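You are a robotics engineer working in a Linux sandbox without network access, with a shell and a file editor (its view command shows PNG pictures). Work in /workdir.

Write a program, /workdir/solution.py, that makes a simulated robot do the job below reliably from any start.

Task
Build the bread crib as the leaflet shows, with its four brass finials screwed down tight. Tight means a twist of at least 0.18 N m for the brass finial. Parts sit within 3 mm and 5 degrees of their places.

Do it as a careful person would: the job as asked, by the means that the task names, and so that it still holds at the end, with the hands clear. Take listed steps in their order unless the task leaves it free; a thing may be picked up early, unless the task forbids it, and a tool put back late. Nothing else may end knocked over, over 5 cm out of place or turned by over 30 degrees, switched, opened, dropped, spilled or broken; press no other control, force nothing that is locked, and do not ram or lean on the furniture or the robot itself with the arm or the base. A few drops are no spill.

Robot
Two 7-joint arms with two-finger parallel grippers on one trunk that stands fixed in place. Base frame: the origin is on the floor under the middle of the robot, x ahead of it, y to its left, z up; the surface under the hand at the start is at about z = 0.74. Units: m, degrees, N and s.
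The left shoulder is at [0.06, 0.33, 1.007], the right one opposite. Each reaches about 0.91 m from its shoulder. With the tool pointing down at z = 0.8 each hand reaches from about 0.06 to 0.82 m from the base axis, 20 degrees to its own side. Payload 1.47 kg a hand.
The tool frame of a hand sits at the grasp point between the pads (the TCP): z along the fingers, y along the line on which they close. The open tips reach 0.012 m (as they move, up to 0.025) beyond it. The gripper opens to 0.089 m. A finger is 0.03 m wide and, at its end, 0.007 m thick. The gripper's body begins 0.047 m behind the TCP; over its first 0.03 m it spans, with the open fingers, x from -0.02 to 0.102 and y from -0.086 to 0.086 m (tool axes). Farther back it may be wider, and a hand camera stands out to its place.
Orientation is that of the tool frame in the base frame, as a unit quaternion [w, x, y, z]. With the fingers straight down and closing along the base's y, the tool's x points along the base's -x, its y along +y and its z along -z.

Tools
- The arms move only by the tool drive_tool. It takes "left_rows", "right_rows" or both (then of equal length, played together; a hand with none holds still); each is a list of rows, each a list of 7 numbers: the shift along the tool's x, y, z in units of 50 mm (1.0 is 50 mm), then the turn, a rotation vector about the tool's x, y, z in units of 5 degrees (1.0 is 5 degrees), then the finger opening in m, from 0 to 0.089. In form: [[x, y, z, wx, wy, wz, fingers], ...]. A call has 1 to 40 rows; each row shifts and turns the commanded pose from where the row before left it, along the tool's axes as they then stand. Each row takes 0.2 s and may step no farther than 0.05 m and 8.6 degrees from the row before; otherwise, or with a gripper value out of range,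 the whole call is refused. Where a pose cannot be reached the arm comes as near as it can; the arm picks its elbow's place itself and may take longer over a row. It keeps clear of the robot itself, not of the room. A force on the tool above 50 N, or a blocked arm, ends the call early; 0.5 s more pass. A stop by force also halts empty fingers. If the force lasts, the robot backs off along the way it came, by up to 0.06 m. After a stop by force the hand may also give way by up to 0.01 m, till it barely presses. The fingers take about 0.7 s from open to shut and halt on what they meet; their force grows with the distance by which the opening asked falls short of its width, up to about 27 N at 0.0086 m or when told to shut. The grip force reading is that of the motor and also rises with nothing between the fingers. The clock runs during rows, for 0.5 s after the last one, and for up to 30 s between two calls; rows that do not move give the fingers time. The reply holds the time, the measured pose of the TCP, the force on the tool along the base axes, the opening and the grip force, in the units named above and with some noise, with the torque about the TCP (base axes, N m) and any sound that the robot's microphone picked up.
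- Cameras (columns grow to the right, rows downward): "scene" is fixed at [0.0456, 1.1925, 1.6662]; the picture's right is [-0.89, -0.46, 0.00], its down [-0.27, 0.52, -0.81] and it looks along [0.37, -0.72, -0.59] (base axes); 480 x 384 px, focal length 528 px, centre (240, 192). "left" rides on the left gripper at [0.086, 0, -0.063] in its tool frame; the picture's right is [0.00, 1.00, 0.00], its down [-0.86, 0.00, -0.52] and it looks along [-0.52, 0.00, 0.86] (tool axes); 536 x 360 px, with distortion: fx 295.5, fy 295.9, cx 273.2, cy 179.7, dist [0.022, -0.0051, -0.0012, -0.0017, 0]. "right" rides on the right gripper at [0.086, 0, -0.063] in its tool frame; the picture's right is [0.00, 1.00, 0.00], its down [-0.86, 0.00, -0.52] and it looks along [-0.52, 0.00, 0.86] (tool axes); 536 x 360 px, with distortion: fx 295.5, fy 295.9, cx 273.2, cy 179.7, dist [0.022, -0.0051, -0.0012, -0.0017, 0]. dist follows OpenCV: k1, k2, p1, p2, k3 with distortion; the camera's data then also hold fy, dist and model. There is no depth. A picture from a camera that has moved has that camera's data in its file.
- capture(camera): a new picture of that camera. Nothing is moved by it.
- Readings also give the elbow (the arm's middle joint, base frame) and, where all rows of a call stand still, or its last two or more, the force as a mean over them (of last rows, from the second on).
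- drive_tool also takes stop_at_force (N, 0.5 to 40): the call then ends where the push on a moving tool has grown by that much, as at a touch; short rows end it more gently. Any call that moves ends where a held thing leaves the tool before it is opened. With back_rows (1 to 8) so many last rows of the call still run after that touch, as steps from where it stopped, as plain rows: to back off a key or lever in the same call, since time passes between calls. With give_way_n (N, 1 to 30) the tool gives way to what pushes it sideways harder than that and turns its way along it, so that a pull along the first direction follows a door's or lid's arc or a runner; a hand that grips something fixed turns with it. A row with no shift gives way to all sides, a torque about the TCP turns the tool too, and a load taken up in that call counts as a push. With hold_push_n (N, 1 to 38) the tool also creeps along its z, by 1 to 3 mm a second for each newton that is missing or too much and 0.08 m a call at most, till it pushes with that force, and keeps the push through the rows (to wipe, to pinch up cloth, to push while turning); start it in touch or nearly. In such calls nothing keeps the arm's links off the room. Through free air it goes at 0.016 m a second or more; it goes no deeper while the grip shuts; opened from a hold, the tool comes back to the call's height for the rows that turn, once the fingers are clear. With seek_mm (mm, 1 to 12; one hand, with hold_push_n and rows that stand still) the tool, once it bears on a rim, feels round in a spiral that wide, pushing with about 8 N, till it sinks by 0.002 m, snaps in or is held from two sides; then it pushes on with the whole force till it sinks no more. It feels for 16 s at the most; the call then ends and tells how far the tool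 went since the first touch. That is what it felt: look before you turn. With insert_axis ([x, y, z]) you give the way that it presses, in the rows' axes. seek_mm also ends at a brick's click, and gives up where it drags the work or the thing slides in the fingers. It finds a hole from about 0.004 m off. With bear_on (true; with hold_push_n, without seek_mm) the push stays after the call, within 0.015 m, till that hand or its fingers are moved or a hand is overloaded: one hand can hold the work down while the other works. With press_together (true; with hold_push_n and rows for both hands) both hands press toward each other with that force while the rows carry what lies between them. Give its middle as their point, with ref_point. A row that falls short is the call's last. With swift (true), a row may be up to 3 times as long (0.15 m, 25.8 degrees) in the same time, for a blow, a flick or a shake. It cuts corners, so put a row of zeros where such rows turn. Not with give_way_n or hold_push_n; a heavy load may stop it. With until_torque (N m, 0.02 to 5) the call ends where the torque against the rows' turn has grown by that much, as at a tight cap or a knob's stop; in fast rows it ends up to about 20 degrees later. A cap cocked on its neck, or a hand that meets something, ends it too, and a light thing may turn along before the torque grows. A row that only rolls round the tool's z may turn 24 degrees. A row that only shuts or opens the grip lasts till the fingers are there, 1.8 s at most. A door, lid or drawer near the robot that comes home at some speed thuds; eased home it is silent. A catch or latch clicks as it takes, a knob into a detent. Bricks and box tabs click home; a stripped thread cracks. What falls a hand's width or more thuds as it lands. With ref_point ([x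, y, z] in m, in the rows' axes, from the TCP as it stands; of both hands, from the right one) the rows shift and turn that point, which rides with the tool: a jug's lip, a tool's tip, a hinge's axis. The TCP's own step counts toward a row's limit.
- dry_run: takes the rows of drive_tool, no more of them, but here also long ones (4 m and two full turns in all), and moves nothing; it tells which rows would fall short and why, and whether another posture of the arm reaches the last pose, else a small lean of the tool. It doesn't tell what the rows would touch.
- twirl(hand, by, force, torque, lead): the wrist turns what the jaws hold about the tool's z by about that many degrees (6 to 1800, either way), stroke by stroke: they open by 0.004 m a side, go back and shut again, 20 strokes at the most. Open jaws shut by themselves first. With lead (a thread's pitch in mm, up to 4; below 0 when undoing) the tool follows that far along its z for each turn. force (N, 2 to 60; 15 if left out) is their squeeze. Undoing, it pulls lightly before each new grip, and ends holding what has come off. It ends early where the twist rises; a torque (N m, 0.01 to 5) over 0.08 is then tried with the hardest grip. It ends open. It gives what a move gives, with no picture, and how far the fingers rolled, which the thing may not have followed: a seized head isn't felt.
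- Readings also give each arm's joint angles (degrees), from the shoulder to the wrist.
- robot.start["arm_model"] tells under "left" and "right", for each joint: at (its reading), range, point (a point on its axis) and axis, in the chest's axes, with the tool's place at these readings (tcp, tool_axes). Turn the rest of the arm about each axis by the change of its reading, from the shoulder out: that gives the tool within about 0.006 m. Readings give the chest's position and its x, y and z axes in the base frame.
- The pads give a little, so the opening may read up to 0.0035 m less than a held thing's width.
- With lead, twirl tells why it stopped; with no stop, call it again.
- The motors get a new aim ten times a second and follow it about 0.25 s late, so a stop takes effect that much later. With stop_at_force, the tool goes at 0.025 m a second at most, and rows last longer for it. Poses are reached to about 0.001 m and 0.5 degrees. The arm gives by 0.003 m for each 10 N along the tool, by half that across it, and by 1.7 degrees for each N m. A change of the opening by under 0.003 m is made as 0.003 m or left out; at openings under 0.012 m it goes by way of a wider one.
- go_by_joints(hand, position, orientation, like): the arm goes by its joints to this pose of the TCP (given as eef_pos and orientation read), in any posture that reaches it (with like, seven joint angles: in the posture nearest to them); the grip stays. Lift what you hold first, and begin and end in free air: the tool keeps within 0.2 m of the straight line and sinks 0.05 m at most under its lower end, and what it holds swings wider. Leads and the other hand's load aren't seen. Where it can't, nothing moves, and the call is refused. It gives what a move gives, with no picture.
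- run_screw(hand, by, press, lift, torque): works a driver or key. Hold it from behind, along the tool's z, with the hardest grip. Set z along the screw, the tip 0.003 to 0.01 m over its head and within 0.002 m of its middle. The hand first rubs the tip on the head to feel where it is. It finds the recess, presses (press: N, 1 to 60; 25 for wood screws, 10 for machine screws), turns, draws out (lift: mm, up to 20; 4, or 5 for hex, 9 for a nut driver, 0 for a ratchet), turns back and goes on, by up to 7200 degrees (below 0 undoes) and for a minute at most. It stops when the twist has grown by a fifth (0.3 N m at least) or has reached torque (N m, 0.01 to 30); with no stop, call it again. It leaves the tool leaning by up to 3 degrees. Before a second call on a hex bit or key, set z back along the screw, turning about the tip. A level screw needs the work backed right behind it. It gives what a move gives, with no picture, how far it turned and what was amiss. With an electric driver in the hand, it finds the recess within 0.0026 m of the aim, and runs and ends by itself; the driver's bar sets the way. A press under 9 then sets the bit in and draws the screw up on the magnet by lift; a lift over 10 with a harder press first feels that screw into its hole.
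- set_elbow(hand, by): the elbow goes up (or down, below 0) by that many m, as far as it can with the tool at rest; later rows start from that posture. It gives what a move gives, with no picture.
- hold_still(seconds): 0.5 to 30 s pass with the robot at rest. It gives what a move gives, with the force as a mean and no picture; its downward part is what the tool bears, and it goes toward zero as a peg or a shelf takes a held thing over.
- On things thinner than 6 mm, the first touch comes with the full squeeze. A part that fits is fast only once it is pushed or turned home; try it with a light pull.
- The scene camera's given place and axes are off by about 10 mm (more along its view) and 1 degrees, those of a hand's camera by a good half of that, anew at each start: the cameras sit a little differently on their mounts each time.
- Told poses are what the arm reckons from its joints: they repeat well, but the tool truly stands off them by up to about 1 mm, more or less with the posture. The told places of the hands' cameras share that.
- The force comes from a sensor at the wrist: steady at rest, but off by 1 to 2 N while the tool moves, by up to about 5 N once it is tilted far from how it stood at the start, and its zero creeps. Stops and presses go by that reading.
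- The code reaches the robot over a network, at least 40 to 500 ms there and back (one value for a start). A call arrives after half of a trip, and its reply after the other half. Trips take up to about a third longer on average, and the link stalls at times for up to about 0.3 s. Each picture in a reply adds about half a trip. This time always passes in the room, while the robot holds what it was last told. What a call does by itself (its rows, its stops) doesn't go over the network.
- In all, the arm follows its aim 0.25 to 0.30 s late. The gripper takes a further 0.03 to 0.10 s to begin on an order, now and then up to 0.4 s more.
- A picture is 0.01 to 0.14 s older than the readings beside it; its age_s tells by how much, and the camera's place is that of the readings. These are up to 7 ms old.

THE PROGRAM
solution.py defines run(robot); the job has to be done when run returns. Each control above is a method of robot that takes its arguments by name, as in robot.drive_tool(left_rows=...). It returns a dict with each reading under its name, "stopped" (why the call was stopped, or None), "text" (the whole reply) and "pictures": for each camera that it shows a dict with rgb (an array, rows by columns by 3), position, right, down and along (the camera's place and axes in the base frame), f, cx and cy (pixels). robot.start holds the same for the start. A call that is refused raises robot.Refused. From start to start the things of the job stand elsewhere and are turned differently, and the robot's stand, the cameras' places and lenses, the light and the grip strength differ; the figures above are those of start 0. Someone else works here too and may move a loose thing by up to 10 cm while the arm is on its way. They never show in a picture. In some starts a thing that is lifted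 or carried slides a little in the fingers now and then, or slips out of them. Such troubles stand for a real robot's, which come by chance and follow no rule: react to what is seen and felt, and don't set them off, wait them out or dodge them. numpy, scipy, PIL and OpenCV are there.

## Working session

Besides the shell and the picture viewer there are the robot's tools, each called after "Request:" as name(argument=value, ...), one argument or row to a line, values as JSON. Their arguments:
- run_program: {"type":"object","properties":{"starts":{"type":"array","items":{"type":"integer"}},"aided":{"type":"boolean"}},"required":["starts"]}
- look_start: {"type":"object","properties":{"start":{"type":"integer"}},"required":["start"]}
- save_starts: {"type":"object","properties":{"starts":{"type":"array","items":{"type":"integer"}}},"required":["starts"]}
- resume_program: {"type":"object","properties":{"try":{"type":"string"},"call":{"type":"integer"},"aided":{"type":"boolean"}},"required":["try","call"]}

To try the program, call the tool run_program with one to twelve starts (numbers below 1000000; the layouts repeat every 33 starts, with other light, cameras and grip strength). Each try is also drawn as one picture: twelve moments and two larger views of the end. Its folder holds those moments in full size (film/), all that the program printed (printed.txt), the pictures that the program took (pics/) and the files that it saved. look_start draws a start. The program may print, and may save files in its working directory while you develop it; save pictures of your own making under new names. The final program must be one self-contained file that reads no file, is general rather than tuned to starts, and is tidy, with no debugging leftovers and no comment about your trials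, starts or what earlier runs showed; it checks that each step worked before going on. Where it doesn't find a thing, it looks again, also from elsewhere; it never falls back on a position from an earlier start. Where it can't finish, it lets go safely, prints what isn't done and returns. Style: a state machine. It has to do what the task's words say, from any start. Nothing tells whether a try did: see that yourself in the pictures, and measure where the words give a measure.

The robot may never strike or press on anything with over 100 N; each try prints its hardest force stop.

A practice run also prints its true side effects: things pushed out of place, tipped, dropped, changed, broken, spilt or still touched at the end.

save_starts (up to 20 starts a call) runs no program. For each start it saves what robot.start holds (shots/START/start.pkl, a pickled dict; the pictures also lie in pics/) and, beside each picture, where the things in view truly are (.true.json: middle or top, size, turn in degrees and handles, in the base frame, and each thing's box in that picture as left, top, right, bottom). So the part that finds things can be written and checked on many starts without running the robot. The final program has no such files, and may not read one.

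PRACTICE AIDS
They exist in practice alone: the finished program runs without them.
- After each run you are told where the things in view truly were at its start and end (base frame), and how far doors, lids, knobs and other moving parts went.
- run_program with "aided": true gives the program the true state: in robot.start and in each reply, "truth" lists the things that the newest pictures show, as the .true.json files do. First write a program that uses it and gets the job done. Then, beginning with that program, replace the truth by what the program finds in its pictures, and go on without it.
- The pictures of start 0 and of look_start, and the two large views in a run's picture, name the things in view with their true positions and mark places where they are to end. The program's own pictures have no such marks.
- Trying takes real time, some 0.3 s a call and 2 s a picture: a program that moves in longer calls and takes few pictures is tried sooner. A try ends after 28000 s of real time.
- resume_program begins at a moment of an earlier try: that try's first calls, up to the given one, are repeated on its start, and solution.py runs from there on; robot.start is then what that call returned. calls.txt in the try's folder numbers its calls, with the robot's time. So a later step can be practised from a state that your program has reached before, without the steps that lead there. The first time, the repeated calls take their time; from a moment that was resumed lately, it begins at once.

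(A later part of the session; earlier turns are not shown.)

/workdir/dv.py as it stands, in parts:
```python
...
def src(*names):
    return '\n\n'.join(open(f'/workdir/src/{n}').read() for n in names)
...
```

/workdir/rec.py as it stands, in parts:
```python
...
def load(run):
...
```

```bash
cd /workdir; cat src/p5_plan.py; cat build.py; cat src/dev.py; cat hack1.py src/hack1.py 2>/dev/null
```

```text
# ---------------------------------------------------------------- planning

PAD = 0.013                 # the point between the pads that is put on a part, beyond the TCP
STROKE_START = 145.0        # the twist at which a screwing stroke begins
PITCHES = (0, 10, -10, 20, -20, 30, -30, 38, 45, -45)
YAWS = [turn(z=yaw) for yaw in range(0, 360, 10)]


def hand_boxes(opening):
    """Boxes round one half of the hand, as (from x, to x, from y, to y, to z). They run on backward without end."""
    gap, tip = opening / 2, tip_reach(opening)
    return np.array([(-0.013, 0.013, gap, gap + 0.007, tip), (-0.016, 0.016, gap, gap + 0.012, tip - 0.011),
                     (-0.018, 0.018, gap, gap + 0.030, -0.020), (-0.020, 0.020, gap, max(0.064, gap + 0.042), -0.035),
                     (-0.035, 0.035, 0, 0.056, -0.047), (0.0, 0.118, 0, 0.024, -0.050),
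                     (-0.060, 0.0, 0, 0.040, -0.078), (-0.065, 0.065, 0, 0.065, -0.135)])


def heights_over_table(tool, opening):
    """How high the lowest corner of each of the hand's boxes is."""
    boxes, (across, along, ahead) = hand_boxes(opening), tool[2, :3]
    return tool[2, 3] - TABLE_Z + (across * boxes[:, :2]).min(axis=1) - abs(along) * boxes[:, 3] + ahead * boxes[:, 4]


def clearance(tool, opening, points):
    """The gap between the hand and the nearest of these points, up to 0.02."""
    x, y, z = apply(invert(tool), points).T
    near = (x > -0.085) & (x < 0.14) & (np.abs(y) < 0.11) & (z < 0.045)
    x, y, z = x[near, None], np.abs(y[near, None]), z[near, None]
    x0, x1, y0, y1, z1 = hand_boxes(opening).T
    gaps = np.maximum.reduce([x0 - x, x - x1, y0 - y, y - y1, z - z1])
    return min(gaps.min(initial=0.02), heights_over_table(tool, opening)[4:].min() - 0.006)


def tilt_of(tool):
    return 180 - lean_of(tool)


@dataclass(eq=False)
class Move:
    """A pose of the hand at a part, with the opening that has room there, and how awkward it is."""
    cost: float
    arm: Arm
    tool: np.ndarray
    opening: float
    hold: np.ndarray                # the part's pose in the tool's frame
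    goal: tuple = None              # the host and the seat that the part is put in


def rate(arm, tool, width, points):
    """The cost of a pose and the best opening for it, or None if it is out of reach or has no room."""
    if tilt_of(tool) > 50 or not arm.reaches(tool) or not arm.reaches(shift(z=0.03) @ tool):
        return None
    options = []
    for spare in (0.020, 0.009):
        room = clearance(tool, width + spare, points)
        if room > 0.0015 and heights_over_table(tool, width + spare).min() > -0.0001:
            options.append((3 * max(0, 1 - room / 0.009) ** 2 + max(0, 1 - room / 0.02), width + spare))
            if room > 0.006:
                break
    if not options:
        return None
    cost, opening = min(options)
    return cost + tilt_of(tool) / 15 + max(0, 1 - arm.slack(tool) / 0.01) / 2, opening


def grasps(part):
    """The ways to take a part, in groups that leave it held alike: (cost, hold, [(cost, tool pose), ...])."""
    kind, middle = part.kind, part.pose[:3, 3]
    upright = kind.round and abs(part.pose[2, 2]) > 0.8
    if upright:
        frames = [(0, [shift(*middle + kind.grip * UP) @ yaw for yaw in YAWS])]
    else:
        frame = shift(*middle + min(kind.grip, 0.007) * UP) @ turn(z=heading(part.pose[:3, 2 if kind.round else 0]))
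        length = kind.size[2 if kind.round else 0]
        frames = [(abs(offset) * (0 if kind.round else 50), [frame @ shift(offset) @ turn(z=yaw)])
                  for offset in (0, 0.026, -0.026, 0.052, -0.052, 0.078, -0.078) if abs(offset) < 0.36 * length
                  for yaw in (0, 180)]
    for (cost, group), pitch in itertools.product(frames, PITCHES):
        rolls = (0,) if kind.round or abs(pitch) > 20 else (0, 6, -6, 12, -12, 17, -17, 22, -22)
        tools = [(abs(roll) / 8, on_part(frame @ turn(x=roll) @ turn(y=pitch), kind.width, roll))
                 for frame in group for roll in rolls]
        yield cost + abs(pitch) / 30, invert(tools[0][1]) @ part.pose, tools


def on_part(frame, width, roll):
    """The tool pose with the pads at this frame, drawn back where the fingertips would meet the table."""
    tool = frame @ FINGERS_DOWN @ shift(z=-PAD)
    lack = 0.0025 - heights_over_table(tool, width + 0.009)[:2].min()
    return tool @ shift(z=min(0, lack / tool[2, 2])) if not roll else tool @ shift(z=(lack - 0.002) / tool[2, 2])


def picks(arms, part, points):
    """The best pose of each arm for each way to hold this part, cheapest first."""
    moves = []
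    for (cost, hold, tools), arm in itertools.product(grasps(part), arms):
        options = []
        for extra, tool in tools:
            if rated := rate(arm, tool, part.kind.width, points):
                twist = arm.polar(tool)[3]
                options.append(Move(cost + extra + rated[0] + (twist / 250) ** 2, arm, tool, rated[1], hold))
        moves += sorted(options, key=lambda move: move.cost)[:1]
    return sorted(moves, key=lambda move: move.cost)


def alike(kind, pose):
    """The poses in which a part sits as well as in this one."""
    turns = YAWS if kind.round else [np.eye(4), turn(z=180)]
    return [pose @ yaw @ flip for yaw in turns for flip in [np.eye(4), turn(x=180)][:1 + kind.two_ended]]


def put(arm, hold, goals, points):
    """The best pose of this arm to put what it holds in one of these (host, seat), or None."""
    options = []
    for host, seat in goals:
        place, in_crib = host.pose @ seat.pose, host.kind is BASE
        for pose in alike(seat.kind, place):
            tool = pose @ invert(hold)
            if tool[2, 2] > 0 or not arm.reaches(shift(z=seat.entry + 0.012) @ tool):
                continue
            if in_crib and seat.kind is FINIAL and (tilt_of(tool) > 3 or arm.polar(tool)[3] < STROKE_START - 12):
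                continue
            if rated := rate(arm, tool, seat.kind.width, points):
                outward = (place - host.pose)[:3, 3]
                blindness = 0.3 * (1 - tool[:2, 0] @ outward[:2] / max(norm(outward[:2]), 1e-9)) * in_crib
                cost = seat.cost + rated[0] + blindness + (arm.polar(tool)[3] / 250) ** 2 - 0.3 * place[0, 3]
                options.append(Move(cost, arm, tool, rated[1], hold, (host, seat)))
    return min(options, key=lambda move: move.cost, default=None)


def plan(arms, parts, goals, things):
    """The cheapest (cost, part, pick, put) that brings one of the parts to one of the goals in one go."""
    skins = {thing: thing.skin() for thing in things + parts}
    choices = [(pick, part) for part in parts
               for pick in picks(arms, part, np.vstack([skins[thing] for thing in things + [part]]))]
    best, puts = (np.inf, None, None, None), {}
    for pick, part in sorted(choices, key=lambda choice: choice[0].cost):
        if pick.cost + min((seat.cost for _, seat in goals), default=np.inf) > best[0] - 0.3:
            break
        way = pick.arm, *pick.hold[2].round(1), *pick.hold[:3, 3].round(2)
        if way not in puts:
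            puts[way] = put(pick.arm, pick.hold, goals, np.vstack([skins[thing] for thing in things if thing is not part]))
        if puts[way] and pick.cost + puts[way].cost < best[0]:
            best = pick.cost + puts[way].cost, part, pick, puts[way]
    return best


def free_places(kind, things):
    """Poses for a part at a few roomy spots of the table, those between the arms first."""
    taken = KDTree(np.vstack([thing.skin()[:, :2] for thing in things]))
    spots = np.array(list(itertools.product(np.arange(0.32, 0.68, 0.02), np.arange(-0.44, 0.45, 0.02))))
    places = []
    for yaw in (0,) if kind.round else (0, 45, 90, 135):
        footprint = apply(turn(z=yaw), Thing(kind, np.eye(4)).skin())[::5, :2]
        room = taken.query(spots[:, None] + footprint)[0].min(axis=1)
        merit = np.minimum(room, 0.08) - 0.1 * norm(spots - (0.48, 0))
        merit[room < 0.025] = -np.inf
        for _ in range(5 if kind.round else 3):
            if merit.max() > -np.inf:
                spot = spots[merit.argmax()]
                places.append(kind.resting(*spot, turn(z=yaw)))
                merit[norm(spots - spot) < 0.15] = -np.inf
    return places
import sys,re
parts=[open(f'/workdir/src/{n}').read().strip('\n') for n in ('p1_geo.py','p2_arm.py','p3_shapes.py','p4_view.py','p5_plan.py','p6_job.py')]
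s='\n\n\n'.join(parts)+'\n'
if 'final' not in sys.argv:
    job=parts[-1]
    states=sorted(set(re.findall(r'(?:return|state =|else) \(?self\.(\w+)\b(?![\.\(\[])',job))&set(re.findall(r'def (\w+)\(self\):',job)))
    s+=f'\n\n_STATES={states}\n_NOSCREW={"noscrew" in sys.argv}\n'+open('/workdir/src/dev.py').read()
    for a in sys.argv[1:]:
        if a.endswith('.py'): s+='\n'+open(a).read()
    print(states)
open('/workdir/solution.py','w').write(s);compile(s,'s','exec')
# ---- development only: records every call, logs states and fits
import pickle as _pickle, time as _time, traceback as _tb, os as _os
np.set_printoptions(precision=1, suppress=True, linewidth=200)
def _pack(r):
    r = dict(r)
    if r.get("pictures"):
        r["pictures"] = {k: {**p, "rgb": None} for k, p in r["pictures"].items()}
    return r
class _S: log = None; n = 0; t = 0; job = None; hook = None
def _log(*a):
    print(f"[{_S.n} {_S.t:.0f}]", *a, file=_S.log, flush=True)
class _Recorder:
    def __init__(self, robot):
        self.robot, self.start, self.Refused = robot, robot.start, robot.Refused
        self.file = open("record.pkl", "wb") if type(robot).__name__ != "Replay" else None; self.put("start", {}, robot.start)
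    def put(self, name, args, reply):
        if self.file: _pickle.dump((name, args, _pack(reply)), self.file); self.file.flush()
    def __getattr__(self, name):
        def call(**args):
            _S.n += 1
            try: reply = getattr(self.robot, name)(**args)
            except self.Refused as e:
                self.put(name, args, {"refused": str(e)}); raise
            _S.t = reply.get("t", _S.t)
            extra = [l for l in reply["text"].split("\n") if "sound" in l or "heard" in l]
            if extra or name == "twirl" or "seek_mm" in args or (name == "set_elbow" and reply["stopped"]): _log("   ", name, reply["stopped"], extra, {k: v for k, v in reply.items() if not k.startswith(("left", "right", "chest", "stopped", "text", "t", "pictures"))})
            self.put(name, args, reply); return reply
        return call
_fit = fit
def fit(thing, views, *a, **k):
    before = thing.pose.copy(); share = _fit(thing, views, *a, **k)
    if len(views) < 8 or thing.kind is BASE or (thing.kind is SPINDLE and k.get("reaches") == (4, 3)):
        f = k.get("frame"); f = shift(*before[:3, 3]) if f is None else f
        d = invert(f) @ thing.pose @ invert(before) @ f
        _log("    fit", "held" if "frame" in k else "", thing.kind.name, f"{share:.2f}", d[:3, 3] * 1000, rotation_of(d))
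    if _S.hook: _S.hook(thing, views, a, k, share, before)
    return share
_lower = Arm.lower
def _l(self, target, *st):
    r = _lower(self, target, *st); e = self.pose @ invert(self.aim)
    _log("    lower", r, f"h {self.height_over(target)*1000:.1f} e", (self.pose - self.aim)[:3, 3] * 1000, rotation_of(e), "F", self.reading("force"), "J", [round(self.reading("joint angles")[i]) for i in (2, 6)])
    return r
Arm.lower = _l
def _wrap(name):
    f = getattr(Job, name)
    def g(self):
        _S.job = self; a = self.arm; c = _time.process_time()
        if name not in ("choose", "approach", "grasp", "align", "insert"): _log(name, a.side, f"w {a.width:.4f}")
        try: nxt = f(self)
        except Exception as e:
            _log("!!", name, repr(e)); raise
        if name in ("choose", "carry") and self.move and nxt.__name__ in ("approach", "align"):
            m = self.move; _log("    ->", m.arm.side, self.part.kind.name, f"cost {m.cost:.1f} open {m.opening:.3f}", (m.tool[:3, 3] * 1000).round(), m.arm.polar(m.tool)[3:], m.goal and ("crib" if m.goal[0] is self.crib else "SPARE"), f"cpu {_time.process_time()-c:.0f}")
        if name == "survey":
            _log("    ", [(t.kind.name, *(t.pose[:2, 3] * 1000).round().astype(int).tolist(), round(lean_of(t.pose))) for t in self.things()])
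        return nxt
    g.__name__ = name; setattr(Job, name, g)
for _n in _STATES: _wrap(_n)
if _NOSCREW:
    def screw(self):
        self.arm.part, self.seat.filled, self.seat.tight = None, True, True
        self.arm.drive([self.arm.aim @ turn(z=40)])
        self.arm.set_fingers(0.036); return self.choose
    Job.screw = screw
_run = run
def run(robot):
    _S.log = _S.log or open("log.txt", "w")
    t = _time.time()
    try: _run(_Recorder(robot))
    finally: print("real", round(_time.time() - t), "cpu", round(_time.process_time()), "sim", _S.t)
# data collection: a look after the grasp; lost parts are skipped
_grasp = Job.grasp
def grasp(self):
    nxt = _grasp(self); a = self.arm
    m = invert(a.pose) @ self.part.pose
    hold = self.move.hold.copy(); hold[[0, 2], 3] = m[[0, 2], 3]; a.part.pose = hold
    a.look(); return nxt
Job.grasp = grasp
IN_HAND = (0.002, 0.0005, 0.0002, 0.3, 1.0, 0.3)
def recover(self):
    a = self.arm
    if a.part and not a.holds(a.part.kind):
        kind = a.part.kind; a.part = None
        _log("DROP", kind.name, a.pose[:3, 3] * 1000)
        a.set_fingers(0.05)
        p = a.pose[:3, 3]
        r, az = a.polar(a.pose)[:2]
        for arm in (a, [b for b in self.arms if b is not a][0]):
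            for tw, out in [(-140, 0), (-70, 12), (0, 35), (70, 12), (140, 0)]:
                tool = arm.at(*arm.polar(shift(*p))[:2], 1.02, tw, outward=out)
                eye, ray = apply(tool, (0.086, 0, -0.063)), tool[:3, :3] @ (-0.4, 0, 0.916)
                seen = eye + ray * (TABLE_Z + 0.03 - eye[2]) / ray[2]
                tool = shift(*(p - seen)[:2]) @ tool
                if abs(arm.polar(tool)[1]) < 60:
                    self.take_turn(arm).travel(tool); arm.look()
        host, seat = self.move.goal
        if host is not self.crib: seat = self.open_seats(kind)[0][1]
        self.seats.remove(seat) if kind is not FINIAL or len([s for s in self.seats if s.kind is FINIAL]) > 1 else None
        _S.drops = getattr(_S, "drops", 0) + 1
        return self.choose if _S.drops < 5 else self.finish
    self.setbacks += 4
    if not a.part: a.set_fingers(min(a.width + 0.012, OPEN))
    return self.choose if a.part else self.survey
Job.recover = recover
_carry = Job.carry
```

```bash
cd /workdir; cat src/p6_job.py
```

```text
# ---------------------------------------------------------------- the job

STATIONS = [(0.42, 20), (0.66, 14), (0.72, -8), (0.74, -30), (0.52, -38), (0.42, -10)]   # radius, azimuth outward
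BASE_VIEWS = [(-140, 0), (-70, 12), (0, 35), (70, 12), (140, 0)]                         # twist, lean outward
IN_HAND = (0.004, 0.0007, 0.003, 0.5, 3.0, 0.4)
CRIB_PLAY = (0.004, 0.004, 0.0001, 0.02, 0.02, 2.0)
SEEN = 0.4                  # the share of its outline that a thing shows where it is
HOVER = 0.010               # how far over its entry a part is held for a last look
TWIST = 0.21                # N m that a finial must take
MAX_SETBACKS = 14


class Job:
    """The state machine. Each state is a method that returns the next state, or raises a Setback."""

    def __init__(self, robot):
        self.robot = robot
        self.arms = [Arm(robot, side) for side in ("left", "right")]
        self.arm = self.arms[1]                 # the arm at work; the other one is parked
        self.table = Thing(None, np.eye(4))
        self.seats = crib_seats()
        self.crib = None
        self.fixtures = {}                      # the leaflet and the rack, by kind
        self.loose = []
        self.part = self.move = self.seat = None
        self.setbacks = 0

    def run(self):
        state = self.survey
        while state:
            try:
                state = state()
            except (Setback, self.robot.Refused) as setback:
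                print(f"{state.__name__}: {setback}")
                self.setbacks += 1
                state = (self.recover if self.setbacks <= MAX_SETBACKS
                         else self.give_up if self.setbacks <= MAX_SETBACKS + 2 else None)
        self.report()

    # ------------------------------------------------------------ helpers

    def things(self, but=None):
        return [thing for thing in [self.crib, *self.fixtures.values(), *self.loose] if thing is not but]

    def points(self):
        return np.vstack([thing.skin() for thing in self.things()])

    def open_seats(self, kind):
        return [(self.crib, seat) for seat in self.seats if seat.kind is kind and not seat.filled]

    def spare_seats(self, kind):
        """Places to put a part by, each with the cost of bringing it on from there."""
        if kind is SPINDLE and RACK in self.fixtures:
            rack = self.fixtures[RACK]
            spare = [(rack, seat) for seat in rack_seats()
                     if not any(Thing(kind, rack.pose @ seat.pose).overlaps(part) for part in self.loose)]
        else:
            spare = [(self.table, Seat(kind, pose)) for pose in free_places(kind, self.things())]
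        for host, seat in spare:
            seat.cost = 1.5 + plan(self.arms, [Thing(kind, host.pose @ seat.pose)], self.open_seats(kind), self.things())[0]
        return [(host, seat) for host, seat in spare if seat.cost < np.inf]

    def park(self):
        self.arm.travel(self.arm.at(0.36, 50 * self.arm.outward, 1.08))

    def take_turn(self, arm):
        if arm is not self.arm:
            self.park()
            self.arm = arm
        return arm

    def look_at_crib(self, arm, twist, outward):
        tool = arm.at(*arm.polar(self.crib.pose)[:2], 0.98, twist, outward=outward)
        eye, ray = apply(tool, (0.086, 0, -0.063)), tool[:3, :3] @ (-0.4, 0, 0.916)
        seen = eye + ray * (TABLE_Z + 0.05 - eye[2]) / ray[2]
        self.take_turn(arm).travel(shift(*(self.crib.pose[:3, 3] - seen)[:2]) @ tool)
        return arm.look()

    def refit(self, thing, views, least=SEEN):
        """Corrects the pose of a thing from fresh views, and makes sure that it is still there."""
        play = CRIB_PLAY if thing is self.crib else ON_TABLE
        if fit(thing, views, self.things(but=thing), play) < least:
            raise Setback(f"the {thing.kind.name} is not where it was")

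    def measure_hold(self, view):
        """Finds how the part sits in the fingers."""
        arm, part = self.arm, view.held[0]
        if not arm.holds(part.kind):
            raise Setback(f"the {part.kind.name} is not in the fingers")
        share = fit(part, [view], self.things(), IN_HAND, frame=view.tool @ shift(z=PAD), reaches=(16, 8, 4, 3))
        arm.part.pose = invert(view.tool) @ part.pose

    # ------------------------------------------------------------ finding things

    def survey(self):
        """Looks over the whole table with both hands, after each setback from other places."""
        aside = (0, 6, -6)[self.setbacks % 3]
        views = []
        for arm in sorted(self.arms, key=lambda arm: arm is self.arm):
            for radius, azimuth in STATIONS:
                self.take_turn(arm).travel(arm.at(radius, azimuth * arm.outward + aside, 1.1, 2 * aside, outward=31))
                views.append(arm.look())
            if not self.crib:
                arm.table_colour = table_colour(views[-len(STATIONS):])
        self.find_crib(views)
        self.find_the_rest(views)
        return self.choose

    def find_crib(self, views):
        if self.crib and fit(self.crib, views, [], CRIB_PLAY) > 0.6:
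            return
        poses = guesses(BASE, np.eye(4), 1, views, [view.uncovered([]) for view in views])
        if not poses:
            raise Setback("the base is not in sight")
        if self.crib and poses[0][:2, 0] @ self.crib.pose[:2, 0] < 0:
            poses[0] = poses[0] @ turn(z=180)
        before, self.crib = self.crib, Thing(BASE, poses[0], self.seats)
        views = views + [self.look_at_crib(arm, *way) for arm in sorted(self.arms, key=lambda arm: arm is not self.arm)
                         for way in BASE_VIEWS]
        if fit(self.crib, views, [], (0.01, 0.01, 0.0002, 0.5, 0.5, 3), reaches=(24, 24, 16, 16, 10, 10, 6, 6, 3, 3, 3),
               camera_play=(0.005, 0.005, 0.01, 0.7, 0.7, 0.7)) < 0.6:
            self.crib = before
            raise Setback("the base does not fit its pictures")

    def find_the_rest(self, views):
        self.loose = []
        for kind in (LEAFLET, RACK):
            for thing in find(kind, 1, views, self.things(but=self.fixtures.get(kind)), least=0.2):
                self.fixtures[kind] = thing
        if RACK in self.fixtures and self.open_seats(SPINDLE):
            self.loose = [Thing(SPINDLE, self.fixtures[RACK].pose @ seat.pose) for seat in rack_seats()]
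            self.loose = [spindle for spindle in self.loose
                          if fit(spindle, views, self.things(but=spindle), ON_TABLE, reaches=(4, 3)) > SEEN]
        for kind in (LONG_RAIL, SHORT_RAIL, POST, FINIAL, SPINDLE):
            known = [part for part in self.loose + [arm.part for arm in self.arms] if part and part.kind is kind]
            if (missing := len(self.open_seats(kind)) - len(known)) > 0:
                self.loose += find(kind, missing, views, self.things())

    # ------------------------------------------------------------ choosing

    def choose(self):
        """Settles on the next step, in the leaflet's order."""
        for arm in self.arms:
            if arm.part:
                self.take_turn(arm)
                return self.carry
        for self.seat in self.seats:
            if self.seat.kind is FINIAL and self.seat.filled and not self.seat.tight:
                return self.regrip
        kind = next((seat.kind for seat in self.seats if not seat.filled), None)
        if not kind:
            return self.inspect
        if self.rod_out_of_reach():
            return self.pull
        parts, goals = [part for part in self.loose if part.kind is kind], self.open_seats(kind)
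        if not parts:
            raise Setback(f"no {kind.name} is in sight")
        cost, self.part, self.move, _ = plan(self.arms, parts, goals, self.things())
        if cost > 5.5:
            cost, self.part, self.move, _ = plan(self.arms, parts, goals + self.spare_seats(kind), self.things())
        if not self.part:
            raise Setback(f"there is no way to bring a {kind.name} to its place")
        return self.approach

    def screwing_pose(self, arm, seat):
        """The pose of the hand on a finial in this seat, at the beginning of a stroke."""
        tool = self.crib.pose @ seat.pose @ shift(z=FINIAL.grip + PAD) @ FINGERS_DOWN
        return tool @ turn(z=arm.polar(tool)[3] - STROKE_START)

    def rod_out_of_reach(self):
        """(lack, arm, seat) for the bare rod that lies farthest beyond the reach of an upright hand, or None."""
        lacks = [min(((0.003 - arm.slack(shift(z=0.03) @ self.screwing_pose(arm, seat)), arm, seat) for arm in self.arms),
                     key=lambda entry: entry[0]) for seat in self.seats if seat.kind is FINIAL]
        worst = max(lacks, key=lambda entry: entry[0])
        return worst if worst[0] > 0 and len(self.open_seats(POST)) == 4 else None

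    def pull(self):
        """Draws the base nearer by a rod, so that its finial can be screwed on."""
        lack, arm, seat = self.rod_out_of_reach()
        rod = Thing(ROD, self.crib.pose @ seat.pose @ shift(z=-0.058))
        move = next(iter(picks([arm], rod, self.points())), None)
        if not move:
            raise Setback("the base is out of reach")
        grip = invert(self.crib.pose) @ move.tool
        self.take_turn(arm).opening = move.opening
        arm.travel(move.tool)
        self.refit(self.crib, [arm.look()])
        if arm.lower(self.crib.pose @ grip, (0, 0.005)):
            raise Setback("something is in the way at the rod")
        arm.set_fingers(0)
        way = (arm.shoulder - rod.pose[:3, 3]) * (1, 1, 0)
        way *= min(lack + 0.004, 0.015) / norm(way)
        arm.drive([shift(*way * share) @ arm.aim for share in np.linspace(0.1, 1, 10)], stop_at_force=20)
        arm.set_fingers(move.opening)
        self.crib.pose = shift(*way / 2) @ self.crib.pose
        views = [self.look_at_crib(arm, twist, 20) for twist in (-30, 30)]
        if fit(self.crib, views, self.things(but=self.crib), (0.01, 0.01, 0.0002, 0.3, 0.3, 6),
               reaches=(24, 16, 10, 6, 3, 3)) < SEEN:
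            raise Setback("the base is not where it was drawn")
        return self.choose

    # ------------------------------------------------------------ bringing a part

    def approach(self):
        """Goes over the part, makes sure of its place, and comes down round it."""
        arm, part, move = self.take_turn(self.move.arm), self.part, self.move
        grip = invert(part.pose) @ move.tool
        arm.opening = move.opening
        arm.travel(move.tool)
        self.refit(part, [arm.look()], least=0.15)
        if arm.lower(part.pose @ grip, (0.008, 0.005), (0, 0.002)) and arm.height_over(part.pose @ grip) > 0.003:
            raise Setback(f"something is in the way at the {part.kind.name}")
        return self.grasp

    def grasp(self):
        self.arm.set_fingers(0)
        if not self.arm.holds(self.part.kind):
            raise Setback(f"the fingers did not close on the {self.part.kind.name}")
        self.loose.remove(self.part)
        self.arm.part = Thing(self.part.kind, self.move.hold)
        return self.carry

    def carry(self):
        """Takes the part over the seat that suits the way it is held."""
        arm, kind = self.arm, self.arm.part.kind
        self.move = put(arm, arm.part.pose, self.open_seats(kind), self.points())
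        if not self.move or self.move.cost > 3.5:
            self.move = put(arm, arm.part.pose, self.open_seats(kind) + self.spare_seats(kind), self.points())
        if not self.move:
            raise Setback(f"there is no place for the {kind.name} as it is held")
        arm.travel(self.move.tool)
        return self.align

    def align(self):
        """Measures the part and its host, first from high up, then just over the seat."""
        arm, (host, seat) = self.arm, self.move.goal
        place = invert(host.pose) @ self.move.tool @ self.move.hold
        views = []
        for last in (False, True):
            views.append(arm.look())
            self.measure_hold(views[-1])
            if host is not self.table:
                self.refit(host, views)
            self.move.hold = arm.part.pose
            self.move.tool = host.pose @ place @ invert(self.move.hold)
            if not last and arm.lower(self.move.tool, (seat.entry + HOVER, 0.005)):
                raise Setback(f"something is in the way of the {seat.kind.name}")
        return self.insert

    def insert(self):
        """Lowers the part till it bears, and checks that this is at its seat."""
        arm, tool, (host, seat) = self.arm, self.move.tool, self.move.goal
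        stages = [(seat.entry - 0.006, 0.0015), (0.008, 0.005)] if seat.entry > 0.03 else []
        screws = host is self.crib and seat.kind is FINIAL
        home = 0.010 if screws else 0.005
        arm.lower(tool, *stages, (-0.006, 0.0015))
        if arm.height_over(tool) > home and host is not self.table:
            arm.seek()
            arm.lower(shift(*(arm.aim - tool)[:2, 3]) @ tool, *stages[1:], (-0.006, 0.0015))
        height = arm.height_over(tool)
        if height > home:
            arm.drive([shift(z=seat.entry + HOVER - height) @ arm.aim] * 2)
            self.setbacks += 1
            if self.setbacks > MAX_SETBACKS:
                raise Setback(f"the {seat.kind.name} does not go in")
            return self.align
        self.seat = seat
        return self.screw if screws else self.release

    def release(self):
        """Lets go, rises, and checks that the part has stayed."""
        arm, (host, seat) = self.arm, self.move.goal
        arm.part = None
        arm.set_fingers(self.move.opening)
        part = Thing(seat.kind, host.pose @ seat.pose)
        others = self.things()
        arm.travel(arm.aim)
        share = fit(part, [arm.look()], others, ON_TABLE, reaches=(6, 4, 3))
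        if host is self.crib:
            seat.filled = True
        else:
            self.loose.append(part)
        return self.choose

    # ------------------------------------------------------------ screwing

    def regrip(self):
        """Comes down again on a finial that is on its rod but not yet tight."""
        arm = self.take_turn(max(self.arms, key=lambda arm: arm.slack(self.screwing_pose(arm, self.seat))))
        arm.opening = FINIAL.width + 0.012
        arm.travel(self.screwing_pose(arm, self.seat))
        self.refit(self.crib, [arm.look()])
        if arm.lower(self.screwing_pose(arm, self.seat), (0.002, 0.003)):
            raise Setback("something is in the way at the finial")
        return self.screw

    def screw(self):
        """Runs the finial down in strokes about its rod, till the twist rises."""
        arm, seat = self.arm, self.seat
        arm.part, seat.filled = None, True
        axis = self.crib.pose @ seat.pose
        for stroke in range(14):
            if arm.opening:
                arm.set_fingers(0)
            if not arm.holds(FINIAL):
                seat.filled = False
                raise Setback("the finial is not on its rod")
            start = invert(axis) @ arm.aim
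            seated = arm.drive([axis @ turn(z=-angle) @ start for angle in np.linspace(0, 2 * STROKE_START - 4, 13)[1:]],
                               until_torque=0.08)
            arm.set_fingers(FINIAL.width + 0.009)
            turned = STROKE_START - arm.polar(arm.aim)[3]
            arm.drive([arm.aim @ turn(z=-turned * share) for share in (0.25, 0.5, 0.75, 1)])
            height = max(arm.aim[2, 3] - turned / 360 * 0.001 - self.screwing_pose(arm, seat)[2, 3], 0)
            arm.drive([shift(z=height) @ self.screwing_pose(arm, seat)])
            if seated:
                return self.tighten
        raise Setback("the finial does not run down")

    def tighten(self):
        """Wrings the finial till the pads slip on it, and checks that it takes the twist."""
        arm = self.arm
        arm.set_fingers(0)
        arm.drive([arm.aim @ turn(z=95)])
        arm.reply = self.robot.twirl(hand=arm.side, by=120, force=60, torque=TWIST)
        arm.aim, arm.opening = arm.pose, arm.width
        if "torque asked" not in (arm.reply["stopped"] or ""):
            raise Setback("the finial does not take the twist")
        self.seat.tight = True
        return self.choose

    # ------------------------------------------------------------ ending

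    def inspect(self):
        return self.finish

    def finish(self):
        self.park()

    def recover(self):
        """Lets go of whatever is not a part held well, and looks afresh."""
        arm = self.arm
        if arm.part and not arm.holds(arm.part.kind):
            arm.part = None
        if not arm.part:
            arm.set_fingers(min(arm.width + 0.012, OPEN))
        return self.survey

    def give_up(self):
        return self.finish

    def report(self):
        undone = [seat.kind.name + (" is not tight" if seat.filled else " is missing") for seat in self.seats
                  if not seat.filled or seat.kind is FINIAL and not seat.tight]
        print("Not done: a " + ", a ".join(undone) + "." if undone else "The crib is built and its finials are tight.")


def run(robot):
    Job(robot).run()
```

```bash
cd /workdir; ls runs | tail -40; cat lg.py an1.py rec.py dv.py mont.py; ls runs/020_start0
```

```text
009_start0
010_start0
011_start0
012_start0
013_start0
014_start0
015_start0
016_start0
017_start0
017_start1
017_start10
017_start11
017_start2
017_start3
017_start4
017_start5
017_start6
017_start7
017_start8
017_start9
018_start0
018_start6
019_start1
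019_start11
019_start2
019_start3
019_start5
019_start8
020_start0
020_start11
020_start12
020_start13
020_start14
020_start15
020_start16
020_start17
020_start18
020_start19
020_start2
020_start20
import sys,re
# one line a carried part
for run in sys.argv[1:]:
    print('==',run);cur=''
    for l in open(f'runs/{run}/log.txt'):
        l=l.rstrip();m=re.match(r'\[(\d+) (\d+)\] +(.*)',l);n,t,b=m.groups();b=re.sub(r'\s+',' ',b).replace('[ ','[').replace(' ]',']')
        if b.startswith('->') and ' None ' in b:
            print(cur);w=b.split();cur=f'{n} {w[1][0]} {w[2][:4]}'
        elif b.startswith('->'): cur+=' SPARE' if 'SPARE' in b else ''
        elif b.startswith('fit held'):
            m=re.search(r'(\d\.\d\d) \[(\S+) (\S+) (\S+)\] \[(\S+) (\S+) (\S+)\]',b);cur+=' H%s(%s,%s,p%s)'%(m[1][1:],m[2],m[4],m[6])
        elif b.startswith('fit base'): pass
        elif b.startswith('fit'):
            m=re.search(r'(\d\.\d\d) \[(\S+) (\S+)',b);cur+=' f'+m[1][1:]+('(%s,%s)'%(m[2],m[3]) if max(abs(float(m[2])),abs(float(m[3])))>2 else '') if len(cur)<200 else ''
        elif b.startswith('lower True'): cur+=' T'+b.split()[3]
        elif b.startswith('drive_tool'): cur+=' <'+b[10:150]+'>'
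        elif b.startswith(('!!','twirl','set_elbow')): cur+=' '+b[:70] if len(cur)<400 else ''
    print(cur)
from dv import *
exec(src('p1_geo.py','p2_arm.py'))
np.set_printoptions(precision=0,suppress=True,linewidth=200)
def P(rep,s):
    w,x,y,z=rep[s+'_orientation'];T=shift(*rep[s+'_eef_pos']);T[:3,:3]=Rotation.from_quat([x,y,z,w]).as_matrix();return T
for run in sys.argv[1:]:
    rec=load(run);print('==',run);last={};held=None
    for i,(n,a,rep) in enumerate(rec):
        if n=='drive_tool' and 'refused' not in rep:
            s='left' if 'left_rows' in a else 'right';rows=a[s+'_rows']
            if rows[0][6]==0 and len(rows)==1 and rep[s+'_grip_width']>.005: held=dict(t=rep['t'],T=P(rep,s),i=i,obs=[],s=s,w=rep[s+'_grip_width'])
            elif held and (rows[0][6]>0 or 'left the tool' in (rep['stopped'] or '')):
                O=np.array(held['obs'])
                if len(O)>1 and np.abs(O-O[0])[:,:3].max()>1.9 or len(O) and np.abs(O-O[0])[:,3].max()>2.5: print('  slide',held['i'],held['name'],(O-O[0])[1:].tolist())
                if rows[0][6]==0:
                    T=P(rep,s);print('  DROP',i,held.get('name'),'dt',round(rep['t']-held['t'],1),'moved',(T-held['T'])[:3,3]*1000,'at',T[:3,3]*1000,rep['stopped'][:18],'of',len(rows))
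                    seen={}
                    for n2,a2,r2 in rec[i:i+25]:
                        for t in truth_of(r2):
                            if t['name']==held.get('name') and (t['tilt']>3 or abs(t['centre'][2]-.804)>.003 and 'spin' in t['name'] or 'spin' not in t['name'] and norm(np.array(t['centre'][:2])-T[:2,3])<.12): seen[tuple(t['centre'])]=(t['tilt'],t['yaw'])
                    print('      ',seen)
                held=None
            last=rep
        if n=='capture' and held:
            T=P(last,held['s']);c=[t for t in truth_of(rep) if 'base' not in t['name']]
            if c:
                t=min(c,key=lambda t:norm(apply(invert(T),t['centre'])-(0,0,.025)));h=apply(invert(T),t['centre'])*1000
                if norm(h)<75 and held.setdefault('name',t['name'])==t['name']: held['obs'].append([*h.round(1).tolist(),t['tilt']])
import pickle,cv2,glob,numpy as np
def load(run):
    f=open(f'/workdir/runs/{run}/record.pkl','rb');out=[]
    while True:
        try: out.append(pickle.load(f))
        except (EOFError,pickle.UnpicklingError): break
    files=[p for p in sorted(glob.glob(f'/workdir/runs/{run}/pics/*.png'),key=lambda p:int(p.split('/')[-1].split('_')[0])) if '/000_' not in p]
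    caps=[(a,r) for n,a,r in out if n=='capture']
    for (a,r),p in zip(caps,files):
        assert a['camera'] in p.split('/')[-1]
        r['pictures'][a['camera']]['file']=p
    return out
def unpack(p): return {**p,'rgb':cv2.imread(p['file'])[:,:,::-1].copy() if p['rgb'] is None else cv2.imdecode(p['rgb'],cv2.IMREAD_COLOR)}
def things(r):
    t=r.get('truth') or []
    return t['things'] if isinstance(t,dict) else t
def shots(run):
    "list of (call index, side, picture, last motion reply, capture reply)"
    out=[];last=None
    for i,(n,a,r) in enumerate(load(run)):
        if n=='capture': out.append((i,a['camera'],unpack(r['pictures'][a['camera']]),last,r))
        elif 'refused' not in r: last=r
    return out
# development helpers: views from records
import sys,os
sys.path.insert(0,'/workdir')
from rec import load,unpack,things as truth_of,shots
from mont import mont
def src(*names):
    return '\n\n'.join(open(f'/workdir/src/{n}').read() for n in names)
class R: pass
def setup(G,run):
    "arms, views, truth things of a recorded run"
    np=G['np'];rec=load(run);r=R();r.start=rec[0][2]
    arms={s:G['Arm'](r,s) for s in('left','right')};views=[];T={}
    for n,a,rep in rec:
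        for t in truth_of(rep): T.setdefault((t['name'],tuple(round(c,2) for c in t['centre'])),t)
        if n=='capture': views.append(G['View'](arms[a['camera']],unpack(rep['pictures'][a['camera']])))
        elif 'refused' not in rep:
            for arm in arms.values(): arm.reply=rep
    return arms,views,list(T.values())
def truth_things(G,T):
    K={'crib base':'BASE','ash spindle':'SPINDLE','turned post':'POST','long rail':'LONG_RAIL','short rail':'SHORT_RAIL','brass finial':'FINIAL'}
    out=[]
    for t in T:
        if t['name'] not in K: continue
        c=list(t['centre'])
        if t['name']=='crib base': c[2]=0.752
        th=G['Thing'](G[K[t['name']]],G['shift'](*c)@G['turn'](z=t['yaw']))
        if not any(G['norm'](o.pose[:3,3]-th.pose[:3,3])<0.005 for o in out): out.append(th)
    return out
def draw(G,view,things,others=None,s=1.5,reach=3):
    import cv2,numpy as np
    im=cv2.resize(np.clip(view.rgb[:,:,::-1],0,255).astype(np.uint8),None,fx=s,fy=s,interpolation=cv2.INTER_CUBIC)
    for t in things:
        oth=[o for o in (others or things) if o is not t]
        px=view.outline(t,oth)[2];g=view.edges(t,oth,reach)[2]
        for p,x in zip(px,g):
            cv2.circle(im,tuple(int(v*16) for v in (p+0.5)*s-0.5),16,(0,255,0) if abs(x)<1.3 else (0,0,255),-1,cv2.LINE_AA,4)
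    return im
import cv2,sys,numpy as np
def mont(files,out,cols=2,s=1.5,rot=False):
    ims=[]
    for f in files:
        im=cv2.imread(f) if isinstance(f,str) else f
        if rot: im=im[::-1,::-1]
        im=cv2.resize(im,None,fx=s,fy=s,interpolation=cv2.INTER_CUBIC)
        if isinstance(f,str): cv2.putText(im,f.split('/')[-1],(4,14),0,0.5,(0,255,255),1)
        ims.append(im)
    h=max(i.shape[0] for i in ims);w=max(i.shape[1] for i in ims)
    ims=[cv2.copyMakeBorder(i,0,h-i.shape[0],0,w-i.shape[1],cv2.BORDER_CONSTANT) for i in ims]
    while len(ims)%cols: ims.append(np.zeros_like(ims[0]))
    cv2.imwrite(out,np.vstack([np.hstack(ims[i:i+cols]) for i in range(0,len(ims),cols)]))
if __name__=='__main__':
    mont(sys.argv[5:],'view/'+sys.argv[1]+'.png',int(sys.argv[2]),float(sys.argv[3]),sys.argv[4]=='1')
calls.txt
film.png
log.txt
printed.txt
record.pkl
solution.py
```

```bash
cd /workdir; cat > tr.py <<'EOF'
# truth of the things near the hand for a range of calls: tr.py RUN from to [name]
from dv import *
exec(src('p1_geo.py'))
np.set_printoptions(precision=1,suppress=True,linewidth=200)
rec=load(sys.argv[1]);a,b=int(sys.argv[2]),int(sys.argv[3]);name=sys.argv[4] if len(sys.argv)>4 else ''
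for i,(n,ar,r) in list(enumerate(rec))[a:b+1]:
    if 'refused' in r: print(i,n,r);continue
    if n=='capture':
        print(i,'cap',ar['camera'],[(t['name'][-6:],*(np.array(t['centre'])*1000).round(1).tolist(),round(t['tilt']),round(t['yaw'])) for t in truth_of(r) if name and name in t['name']])
    else:
        s='left' if 'left_rows' in ar or ar.get('hand')=='left' else 'right';rows=ar.get(s+'_rows',[[0]])
        print(i,n,s,len(rows),rows[0][-1],f"t{r['t']:.1f}",np.array(r[s+'_eef_pos'])*1000,'w',r[s+'_grip_width'],'F',r[s+'_force'],(r['stopped'] or '')[:50])
EOF
grep -n -A6 -B8 "did not close" runs/020_start0/log.txt | cut -c1-200 | head -30; python tr.py 020_start0 330 337 finial; python tr.py 020_start15 292 298 finial;  python tr.py 020_start11 349 356 short
```

```text
243-[324 871]     fit  base 0.63 [-0.3  0.7  0. ] [ 0.   0.  -0.1]
244-[325 874]     lower False h 21.0 e [ 0.   0.2 -0. ] [ 0.1  0.1 -0.2] F [-0.1, 0.0, -0.9] J [-26, 129]
245-[326 874]     fit held finial 0.44 [-0.9  0.1 -0. ] [-0.   0.1 -0. ]
246-[326 874]     fit  base 0.60 [0.  0.1 0. ] [ 0.  0. -0.]
247-[327 878]     lower True h 6.1 e [ 0.8 -0.1  0. ] [ 0.1 -0.  -0.2] F [-0.2, -0.6, 0.4] J [-26, 129]
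248-[329 880]     -> right finial cost 0.5 open 0.045 [ 595. -285.  770.] [-4.8 -0.  -0. ] None cpu 0
249-[333 892]     fit  finial 0.63 [ 0.1  0.9 -0. ] [-0.  -0.  -0.2]
250-[334 901]     lower False h -0.5 e [ 0.2 -1.7 -0.5] [-0.1  0.   0.1] F [0.0, 0.1, -0.7] J [15, 13]
251:[335 902] !! grasp Setback('the fingers did not close on the finial')
252-[336 903] survey right w 0.0121
253-[362 956]     fit  base 0.75 [0.4 0.3 0. ] [ 0.  -0.   0.3]
254-[362 956]      [('base', 442, 160, 0), ('leaflet', 908, 134, 0), ('rack', 591, 431, 0), ('finial', 672, -337, 0)]
255-[362 956]     -> right finial cost 0.5 open 0.045 [ 672. -337.  770.] [ 0.7 -0.   0. ] None cpu 0
256-[364 964]     fit  finial 0.65 [-0.2  0.7  0. ] [ 0.  -0.  -0.1]
257-[365 972]     lower False h 0.3 e [0.  0.2 0.3] [-0.  -0.1  0.2] F [0.3, 0.3, -0.3] J [13, 7]
330 drive_tool left 21 0.036 t885.6 [ 290.7  605.  1079.8] w 0.0355 F [0.0, -0.2, -0.4] 
331 set_elbow left 1 0 t887.1 [ 290.9  605.4 1079.8] w 0.0355 F [-0.2, -0.3, -0.4] 
332 drive_tool right 20 0.04478612153434526 t892.0 [ 594.8 -286.2  934.6] w 0.0449 F [0.0, -0.5, -0.7] 
333 cap right []
334 drive_tool right 38 0.04478612153434526 t900.7 [ 595.2 -286.1  769.5] w 0.0449 F [0.0, 0.1, -0.7] 
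335 drive_tool right 1 0.0 t902.1 [ 595.3 -286.1  769.8] w 0.0 F [-0.1, -0.1, -0.6] 
336 drive_tool right 1 0.012 t903.2 [ 595.3 -286.1  769.8] w 0.0121 F [-0.1, 0.0, -0.7] 
337 drive_tool right 25 0.012 t908.9 [ 290.4 -605.  1080.3] w 0.0121 F [0.4, -0.3, -0.8] 
292 drive_tool right 1 0.036 t731.0 [324.1 193.4 900.1] w 0.0361 F [0.6, -0.1, 0.3] 
293 drive_tool right 38 0.036 t740.3 [ 290.7 -605.5 1079.6] w 0.0361 F [0.4, 0.1, 0.2] 
294 drive_tool left 26 0.04478612153434526 t746.1 [410.8  13.7 935.3] w 0.0445 F [0.6, -0.5, -0.9] 
295 cap left []
296 drive_tool left 38 0.04478612153434526 t754.5 [410.4  13.  770.5] w 0.0445 F [0.5, -0.4, -0.9] 
297 drive_tool left 1 0.0 t755.7 [410.4  13.  770.5] w 0.0 F [0.3, -0.4, -0.6] 
298 drive_tool left 1 0.012 t756.7 [410.4  13.  770.5] w 0.0122 F [0.7, -0.5, -1.0] 
349 drive_tool right 5 0.044 t900.7 [659.8 -97.6 935.3] w 0.0444 F [-0.3, 0.3, 0.3] 
350 cap right [('t rail', 823.0, -211.0, 748.0, 0, -55)]
351 drive_tool right 18 0.044 t905.3 [ 805.4 -209.9  940.5] w 0.0444 F [-0.4, 0.1, 0.6] 
352 cap right [('t rail', 823.0, -211.0, 748.0, 0, -55)]
353 drive_tool right 39 0.044 t913.9 [ 818.3 -207.4  770.2] w 0.0444 F [-0.2, 0.2, 0.3] 
354 drive_tool right 1 0.0 t915.1 [ 818.3 -207.4  770.4] w 0.0 F [-0.1, 0.4, 0.5] 
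355 drive_tool right 1 0.012 t916.2 [ 818.3 -207.4  770.4] w 0.012 F [-0.2, 0.3, 0.5] 
356 drive_tool right 34 0.012 t923.6 [ 291.3 -604.8 1079.8] w 0.012 F [0.0, 0.2, 0.3] 
```

```bash
cd /workdir; for s in 15 11; do grep -A4 "did not close" runs/020_start$s/log.txt | cut -c1-250; done; python lg.py 020_start2 020_start16 020_start17 | cut -c1-420 | grep -v "^[0-9]* . spin" 
```

```text
[297 756] !! grasp Setback('the fingers did not close on the finial')
[298 757] survey left w 0.0122
[325 807]     fit  base 0.83 [ 0.1 -0.3 -0.1] [-0.   0.  -0.1]
[325 807]      [('base', 437, 162, 0), ('leaflet', 895, 105, 0), ('rack', 590, 381, 0), ('finial', 690, -162, 0), ('finial', 331, -19, 0)]
[325 807]     -> left finial cost 0.5 open 0.045 [331. -19. 770.] [ 2.2 -0.   0. ] None cpu 1
[354 915] !! grasp Setback('the fingers did not close on the short rail')
[355 916] survey right w 0.0120
[382 968]     fit  base 0.83 [ 0.3 -0.6  0.2] [0.  0.  0.1]
[382 968]      [('base', 660, 6, 0), ('leaflet', 954, 103, 0), ('rack', 690, 281, 0), ('short rail', 779, -239, 0), ('finial', 688, -248, 0), ('finial', 604, 183, 0), ('finial', 512, -192, 0), ('finial', 516, -144, 0)]
[382 968]     -> right short rail cost 2.6 open 0.044 [ 775. -234.  770.] [-62.9 -17.8   9.1] None cpu 0
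== 020_start2
 f.84 f.86 f.92 f.83 f.93 f.89 f.94(-0.1,-2.1) f.88
160 l post f.98 H.65(0.,-0.,p0.3) H.70(-0.3,-0.,p0.1) T-0.4 f.87
173 l post f.94 H.63(0.1,-0.,p0.1) H.63(-0.2,-0.,p-0.) T-0.9 f.88
186 r post f.94 H.55(0.1,0.,p-0.1) H.64(-0.1,-0.,p-0.1) T-0.2 f.96
201 l post f.95 H.62(0.1,-0.,p0.3) H.58(-0.4,-0.,p0.3) T-0.9 f.86
216 l long f.89 H.88(1.3,0.,p0.2) H.81(0.3,0.,p-0.1) T0.7 f.92
229 l long f.89 H.75(0.4,-0.,p-0.6) H.77(0.3,-0.,p0.1) T23.7 < stopped in row 3 (left hand): it sank and bears again, or is held from two sides; the commanded pose is now the measured one [] {}> T-0.3
244 l shor f.96 H.76(0.4,-0.,p0.4) H.78(-0.1,0.,p-0.1) T-0.4 f.92
257 r shor f.99 H.61(0.,-0.,p0.1) H.53(-0.1,-0.,p0.4) T13.6 < None [] {}> f.01(-3.,-0.8)
273 l fini f.79 T48.9 !! approach Setback('something is in the way at the finial')
305 r fini f.82 H.38(0.1,0.,p0.) H.46(-0.4,0.,p-0.) T7.5
319 l fini f.68 H.50(-1.4,-0.,p0.) H.56(-0.6,-0.,p0.) T5.8
332 r fini f.77 H.45(-0.4,-0.,p0.) H.32(-0.3,-0.,p0.) T5.4
347 r fini f.77 SPARE H.32(-0.6,-0.,p0.) H.38(0.4,-0.,p0.) T0.3 f.77
360 l fini f.77 H.43(-0.9,-0.,p-0.) H.42(-0.1,-0.,p0.) T4.9
== 020_start16
 f.91 f.93 f.94 f.74 f.98 f.93 f.98 f.95
164 r post f.94 H.70(-0.6,-0.,p0.6) H.69(-0.2,-0.,p0.1) T0.2 f.97
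180 l post f.95 H.71(-0.9,-0.,p0.6) H.73(0.1,-0.,p0.2) f.98
196 r post f.96 H.73(-0.8,-0.,p0.5) H.73(-0.6,-0.,p-0.) T0.5 f.75
211 r post f.96 H.72(-0.3,-0.,p0.5) H.74(-0.9,-0.,p0.5) T0.5 f.82
224 l long f.99 H.20(-2.3,-0.1,p0.3) H.26(-0.3,-0.,p-0.2) T11.6 < None [] {}> T8.2 H.34(-2.7,-0.,p0.1) H.41(0.2,0.,p0.3) T9.6 < None [] {}> T7.2 H.38(-1.6,-0.,p0.2) H.38(-0.2,0.,p0.1) T9.7 < None [] {}> T8.8 H.42(-0.6,0.,p0.2) H.32(0.,0.,p0.3) T8.7 < None [] {}> T7.8 H.28(-0.9,-0.,p-0.) H.32(-0.5,-0.,p0.1) T8.3 < None [] {}> T7.7 H.32(-0.9,-0.,p-0.) H.32(0.1,-0.,p0.) T11.3 < None [] {}> T5.9 H.00(-0.1,-0.,p-0.) H.00(
289 l long f.99 H.92(1.1,0.1,p-0.1) H.92(0.1,0.,p-0.1) T1.3 f.98
302 r shor f.95 H.69(0.2,0.,p0.3) H.55(-0.5,-0.,p0.1) T-0.0 f.69
316 r shor f.99 SPARE H.53(-0.1,-0.1,p0.2) H.43(-0.5,-0.1,p0.3) T-0.6 f.94
329 r shor f.91 H.62(0.5,0.,p-0.2) H.66(-0.1,0.,p0.) T17.3 < stopped in row 3 (right hand): it sank and bears again, or is held from two sides; the commanded pose is now the measured one [] {}> T11.2 H.00(-0.,0.,p0.2) H.06(-0.2,0.,p0.2) T10.6 < stopped in row 3 (right hand): it sank and bears again, or is held from two sides; the commanded pose is now the measured one [] {}> T4.6
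351 l fini f.77 H.54(0.6,-0.,p0.1) H.37(-0.6,-0.,p0.) T12.7 < None [] {}> T5.6
367 r fini f.80 H.27(-0.9,-0.,p-0.) !! align Setback('the base is not where it was') H.27(-0.,-0.,p0.) H.36(0.,-0.,p0.) T8.5
383 l fini f.79 SPARE H.44(-1.6,-0.,p0.) H.36(0.7,0.,p0.) T0.1 f.78(3.8,-3.3)
397 l fini f.75 H.50(-1.1,-0.,p-0.) H.34(-2.1,-0.,p-0.1) T10.0 < None [] {}> T8.9
412 r fini f.75 SPARE H.22(-0.9,-0.,p-0.) H.14(-0.4,-0.,p-0.) T-0.4 f.98
427 r fini f.86 H.43(-0.6,-0.,p0.1) H.37(-0.4,-0.,p0.) T6.2
== 020_start17
 f.92 f.91 f.81 f.78 f.95 f.82 f.97 f.88
159 r post f.93 < stopped in row 15 (right hand): the held thing left the tool; the commanded pose is now the measured one ['heard: thud'] {'heard': 'thud'}> !! carry Setback('stopped in row 15 (right hand): the held thing left 
189 r post f.92 H.64(0.1,-0.,p0.1) H.64(-0.2,-0.,p0.1) T0.6 f.68
203 r post f.84 H.66(0.5,0.,p0.) H.59(-0.3,-0.,p0.) T0.5 f.77
218 r post f.88 H.71(0.6,0.,p-0.1) H.73(0.4,0.1,p-0.1) T3.4 f.69
232 l long f.99 H.28(0.7,0.1,p0.6) H.36(-0.1,0.,p0.4) f.35
247 l long f.99 H.46(-0.6,-0.,p-0.2) H.53(0.2,-0.,p-0.1) T0.1 f.98
260 r shor f.99 H.69(-0.4,-0.,p-0.3) H.76(-0.2,-0.,p-0.4) T15.4 < stopped in row 3 (right hand): it sank and bears again, or is held from two sides; the commanded pose is now the measured one [] {}> T16.1 H.72(0.2,-0.,p0.3) H.70(-0.,-0.,p-0.) T1.5
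281 r shor f.99 H.56(-0.9,-0.,p-0.5) H.46(-1.,-0.1,p-0.3) T0.2 f.66
294 l fini f.77 T16.1 !! approach Setback('something is in the way at the finial')
327 l fini f.74 T6.2 !! approach Setback('something is in the way at the finial')
358 l fini f.76 H.51(-0.5,-0.,p0.) H.48(-0.,-0.,p0.) T5.9
370 r fini f.64 H.31(0.1,-0.,p0.1) H.29(-0.7,-0.,p-0.) T5.9
384 r fini f.80 !! carry Setback('stopped in row 6 (right hand): the held thing left t
413 r fini f.76 SPARE H.43(-0.2,-0.,p-0.) H.35(0.1,-0.,p0.) T-0.0 f.84(2.4,1.3)
428 r fini f.86 H.41(-0.5,-0.,p0.) H.37(-1.7,-0.,p-0.1) T5.9
```

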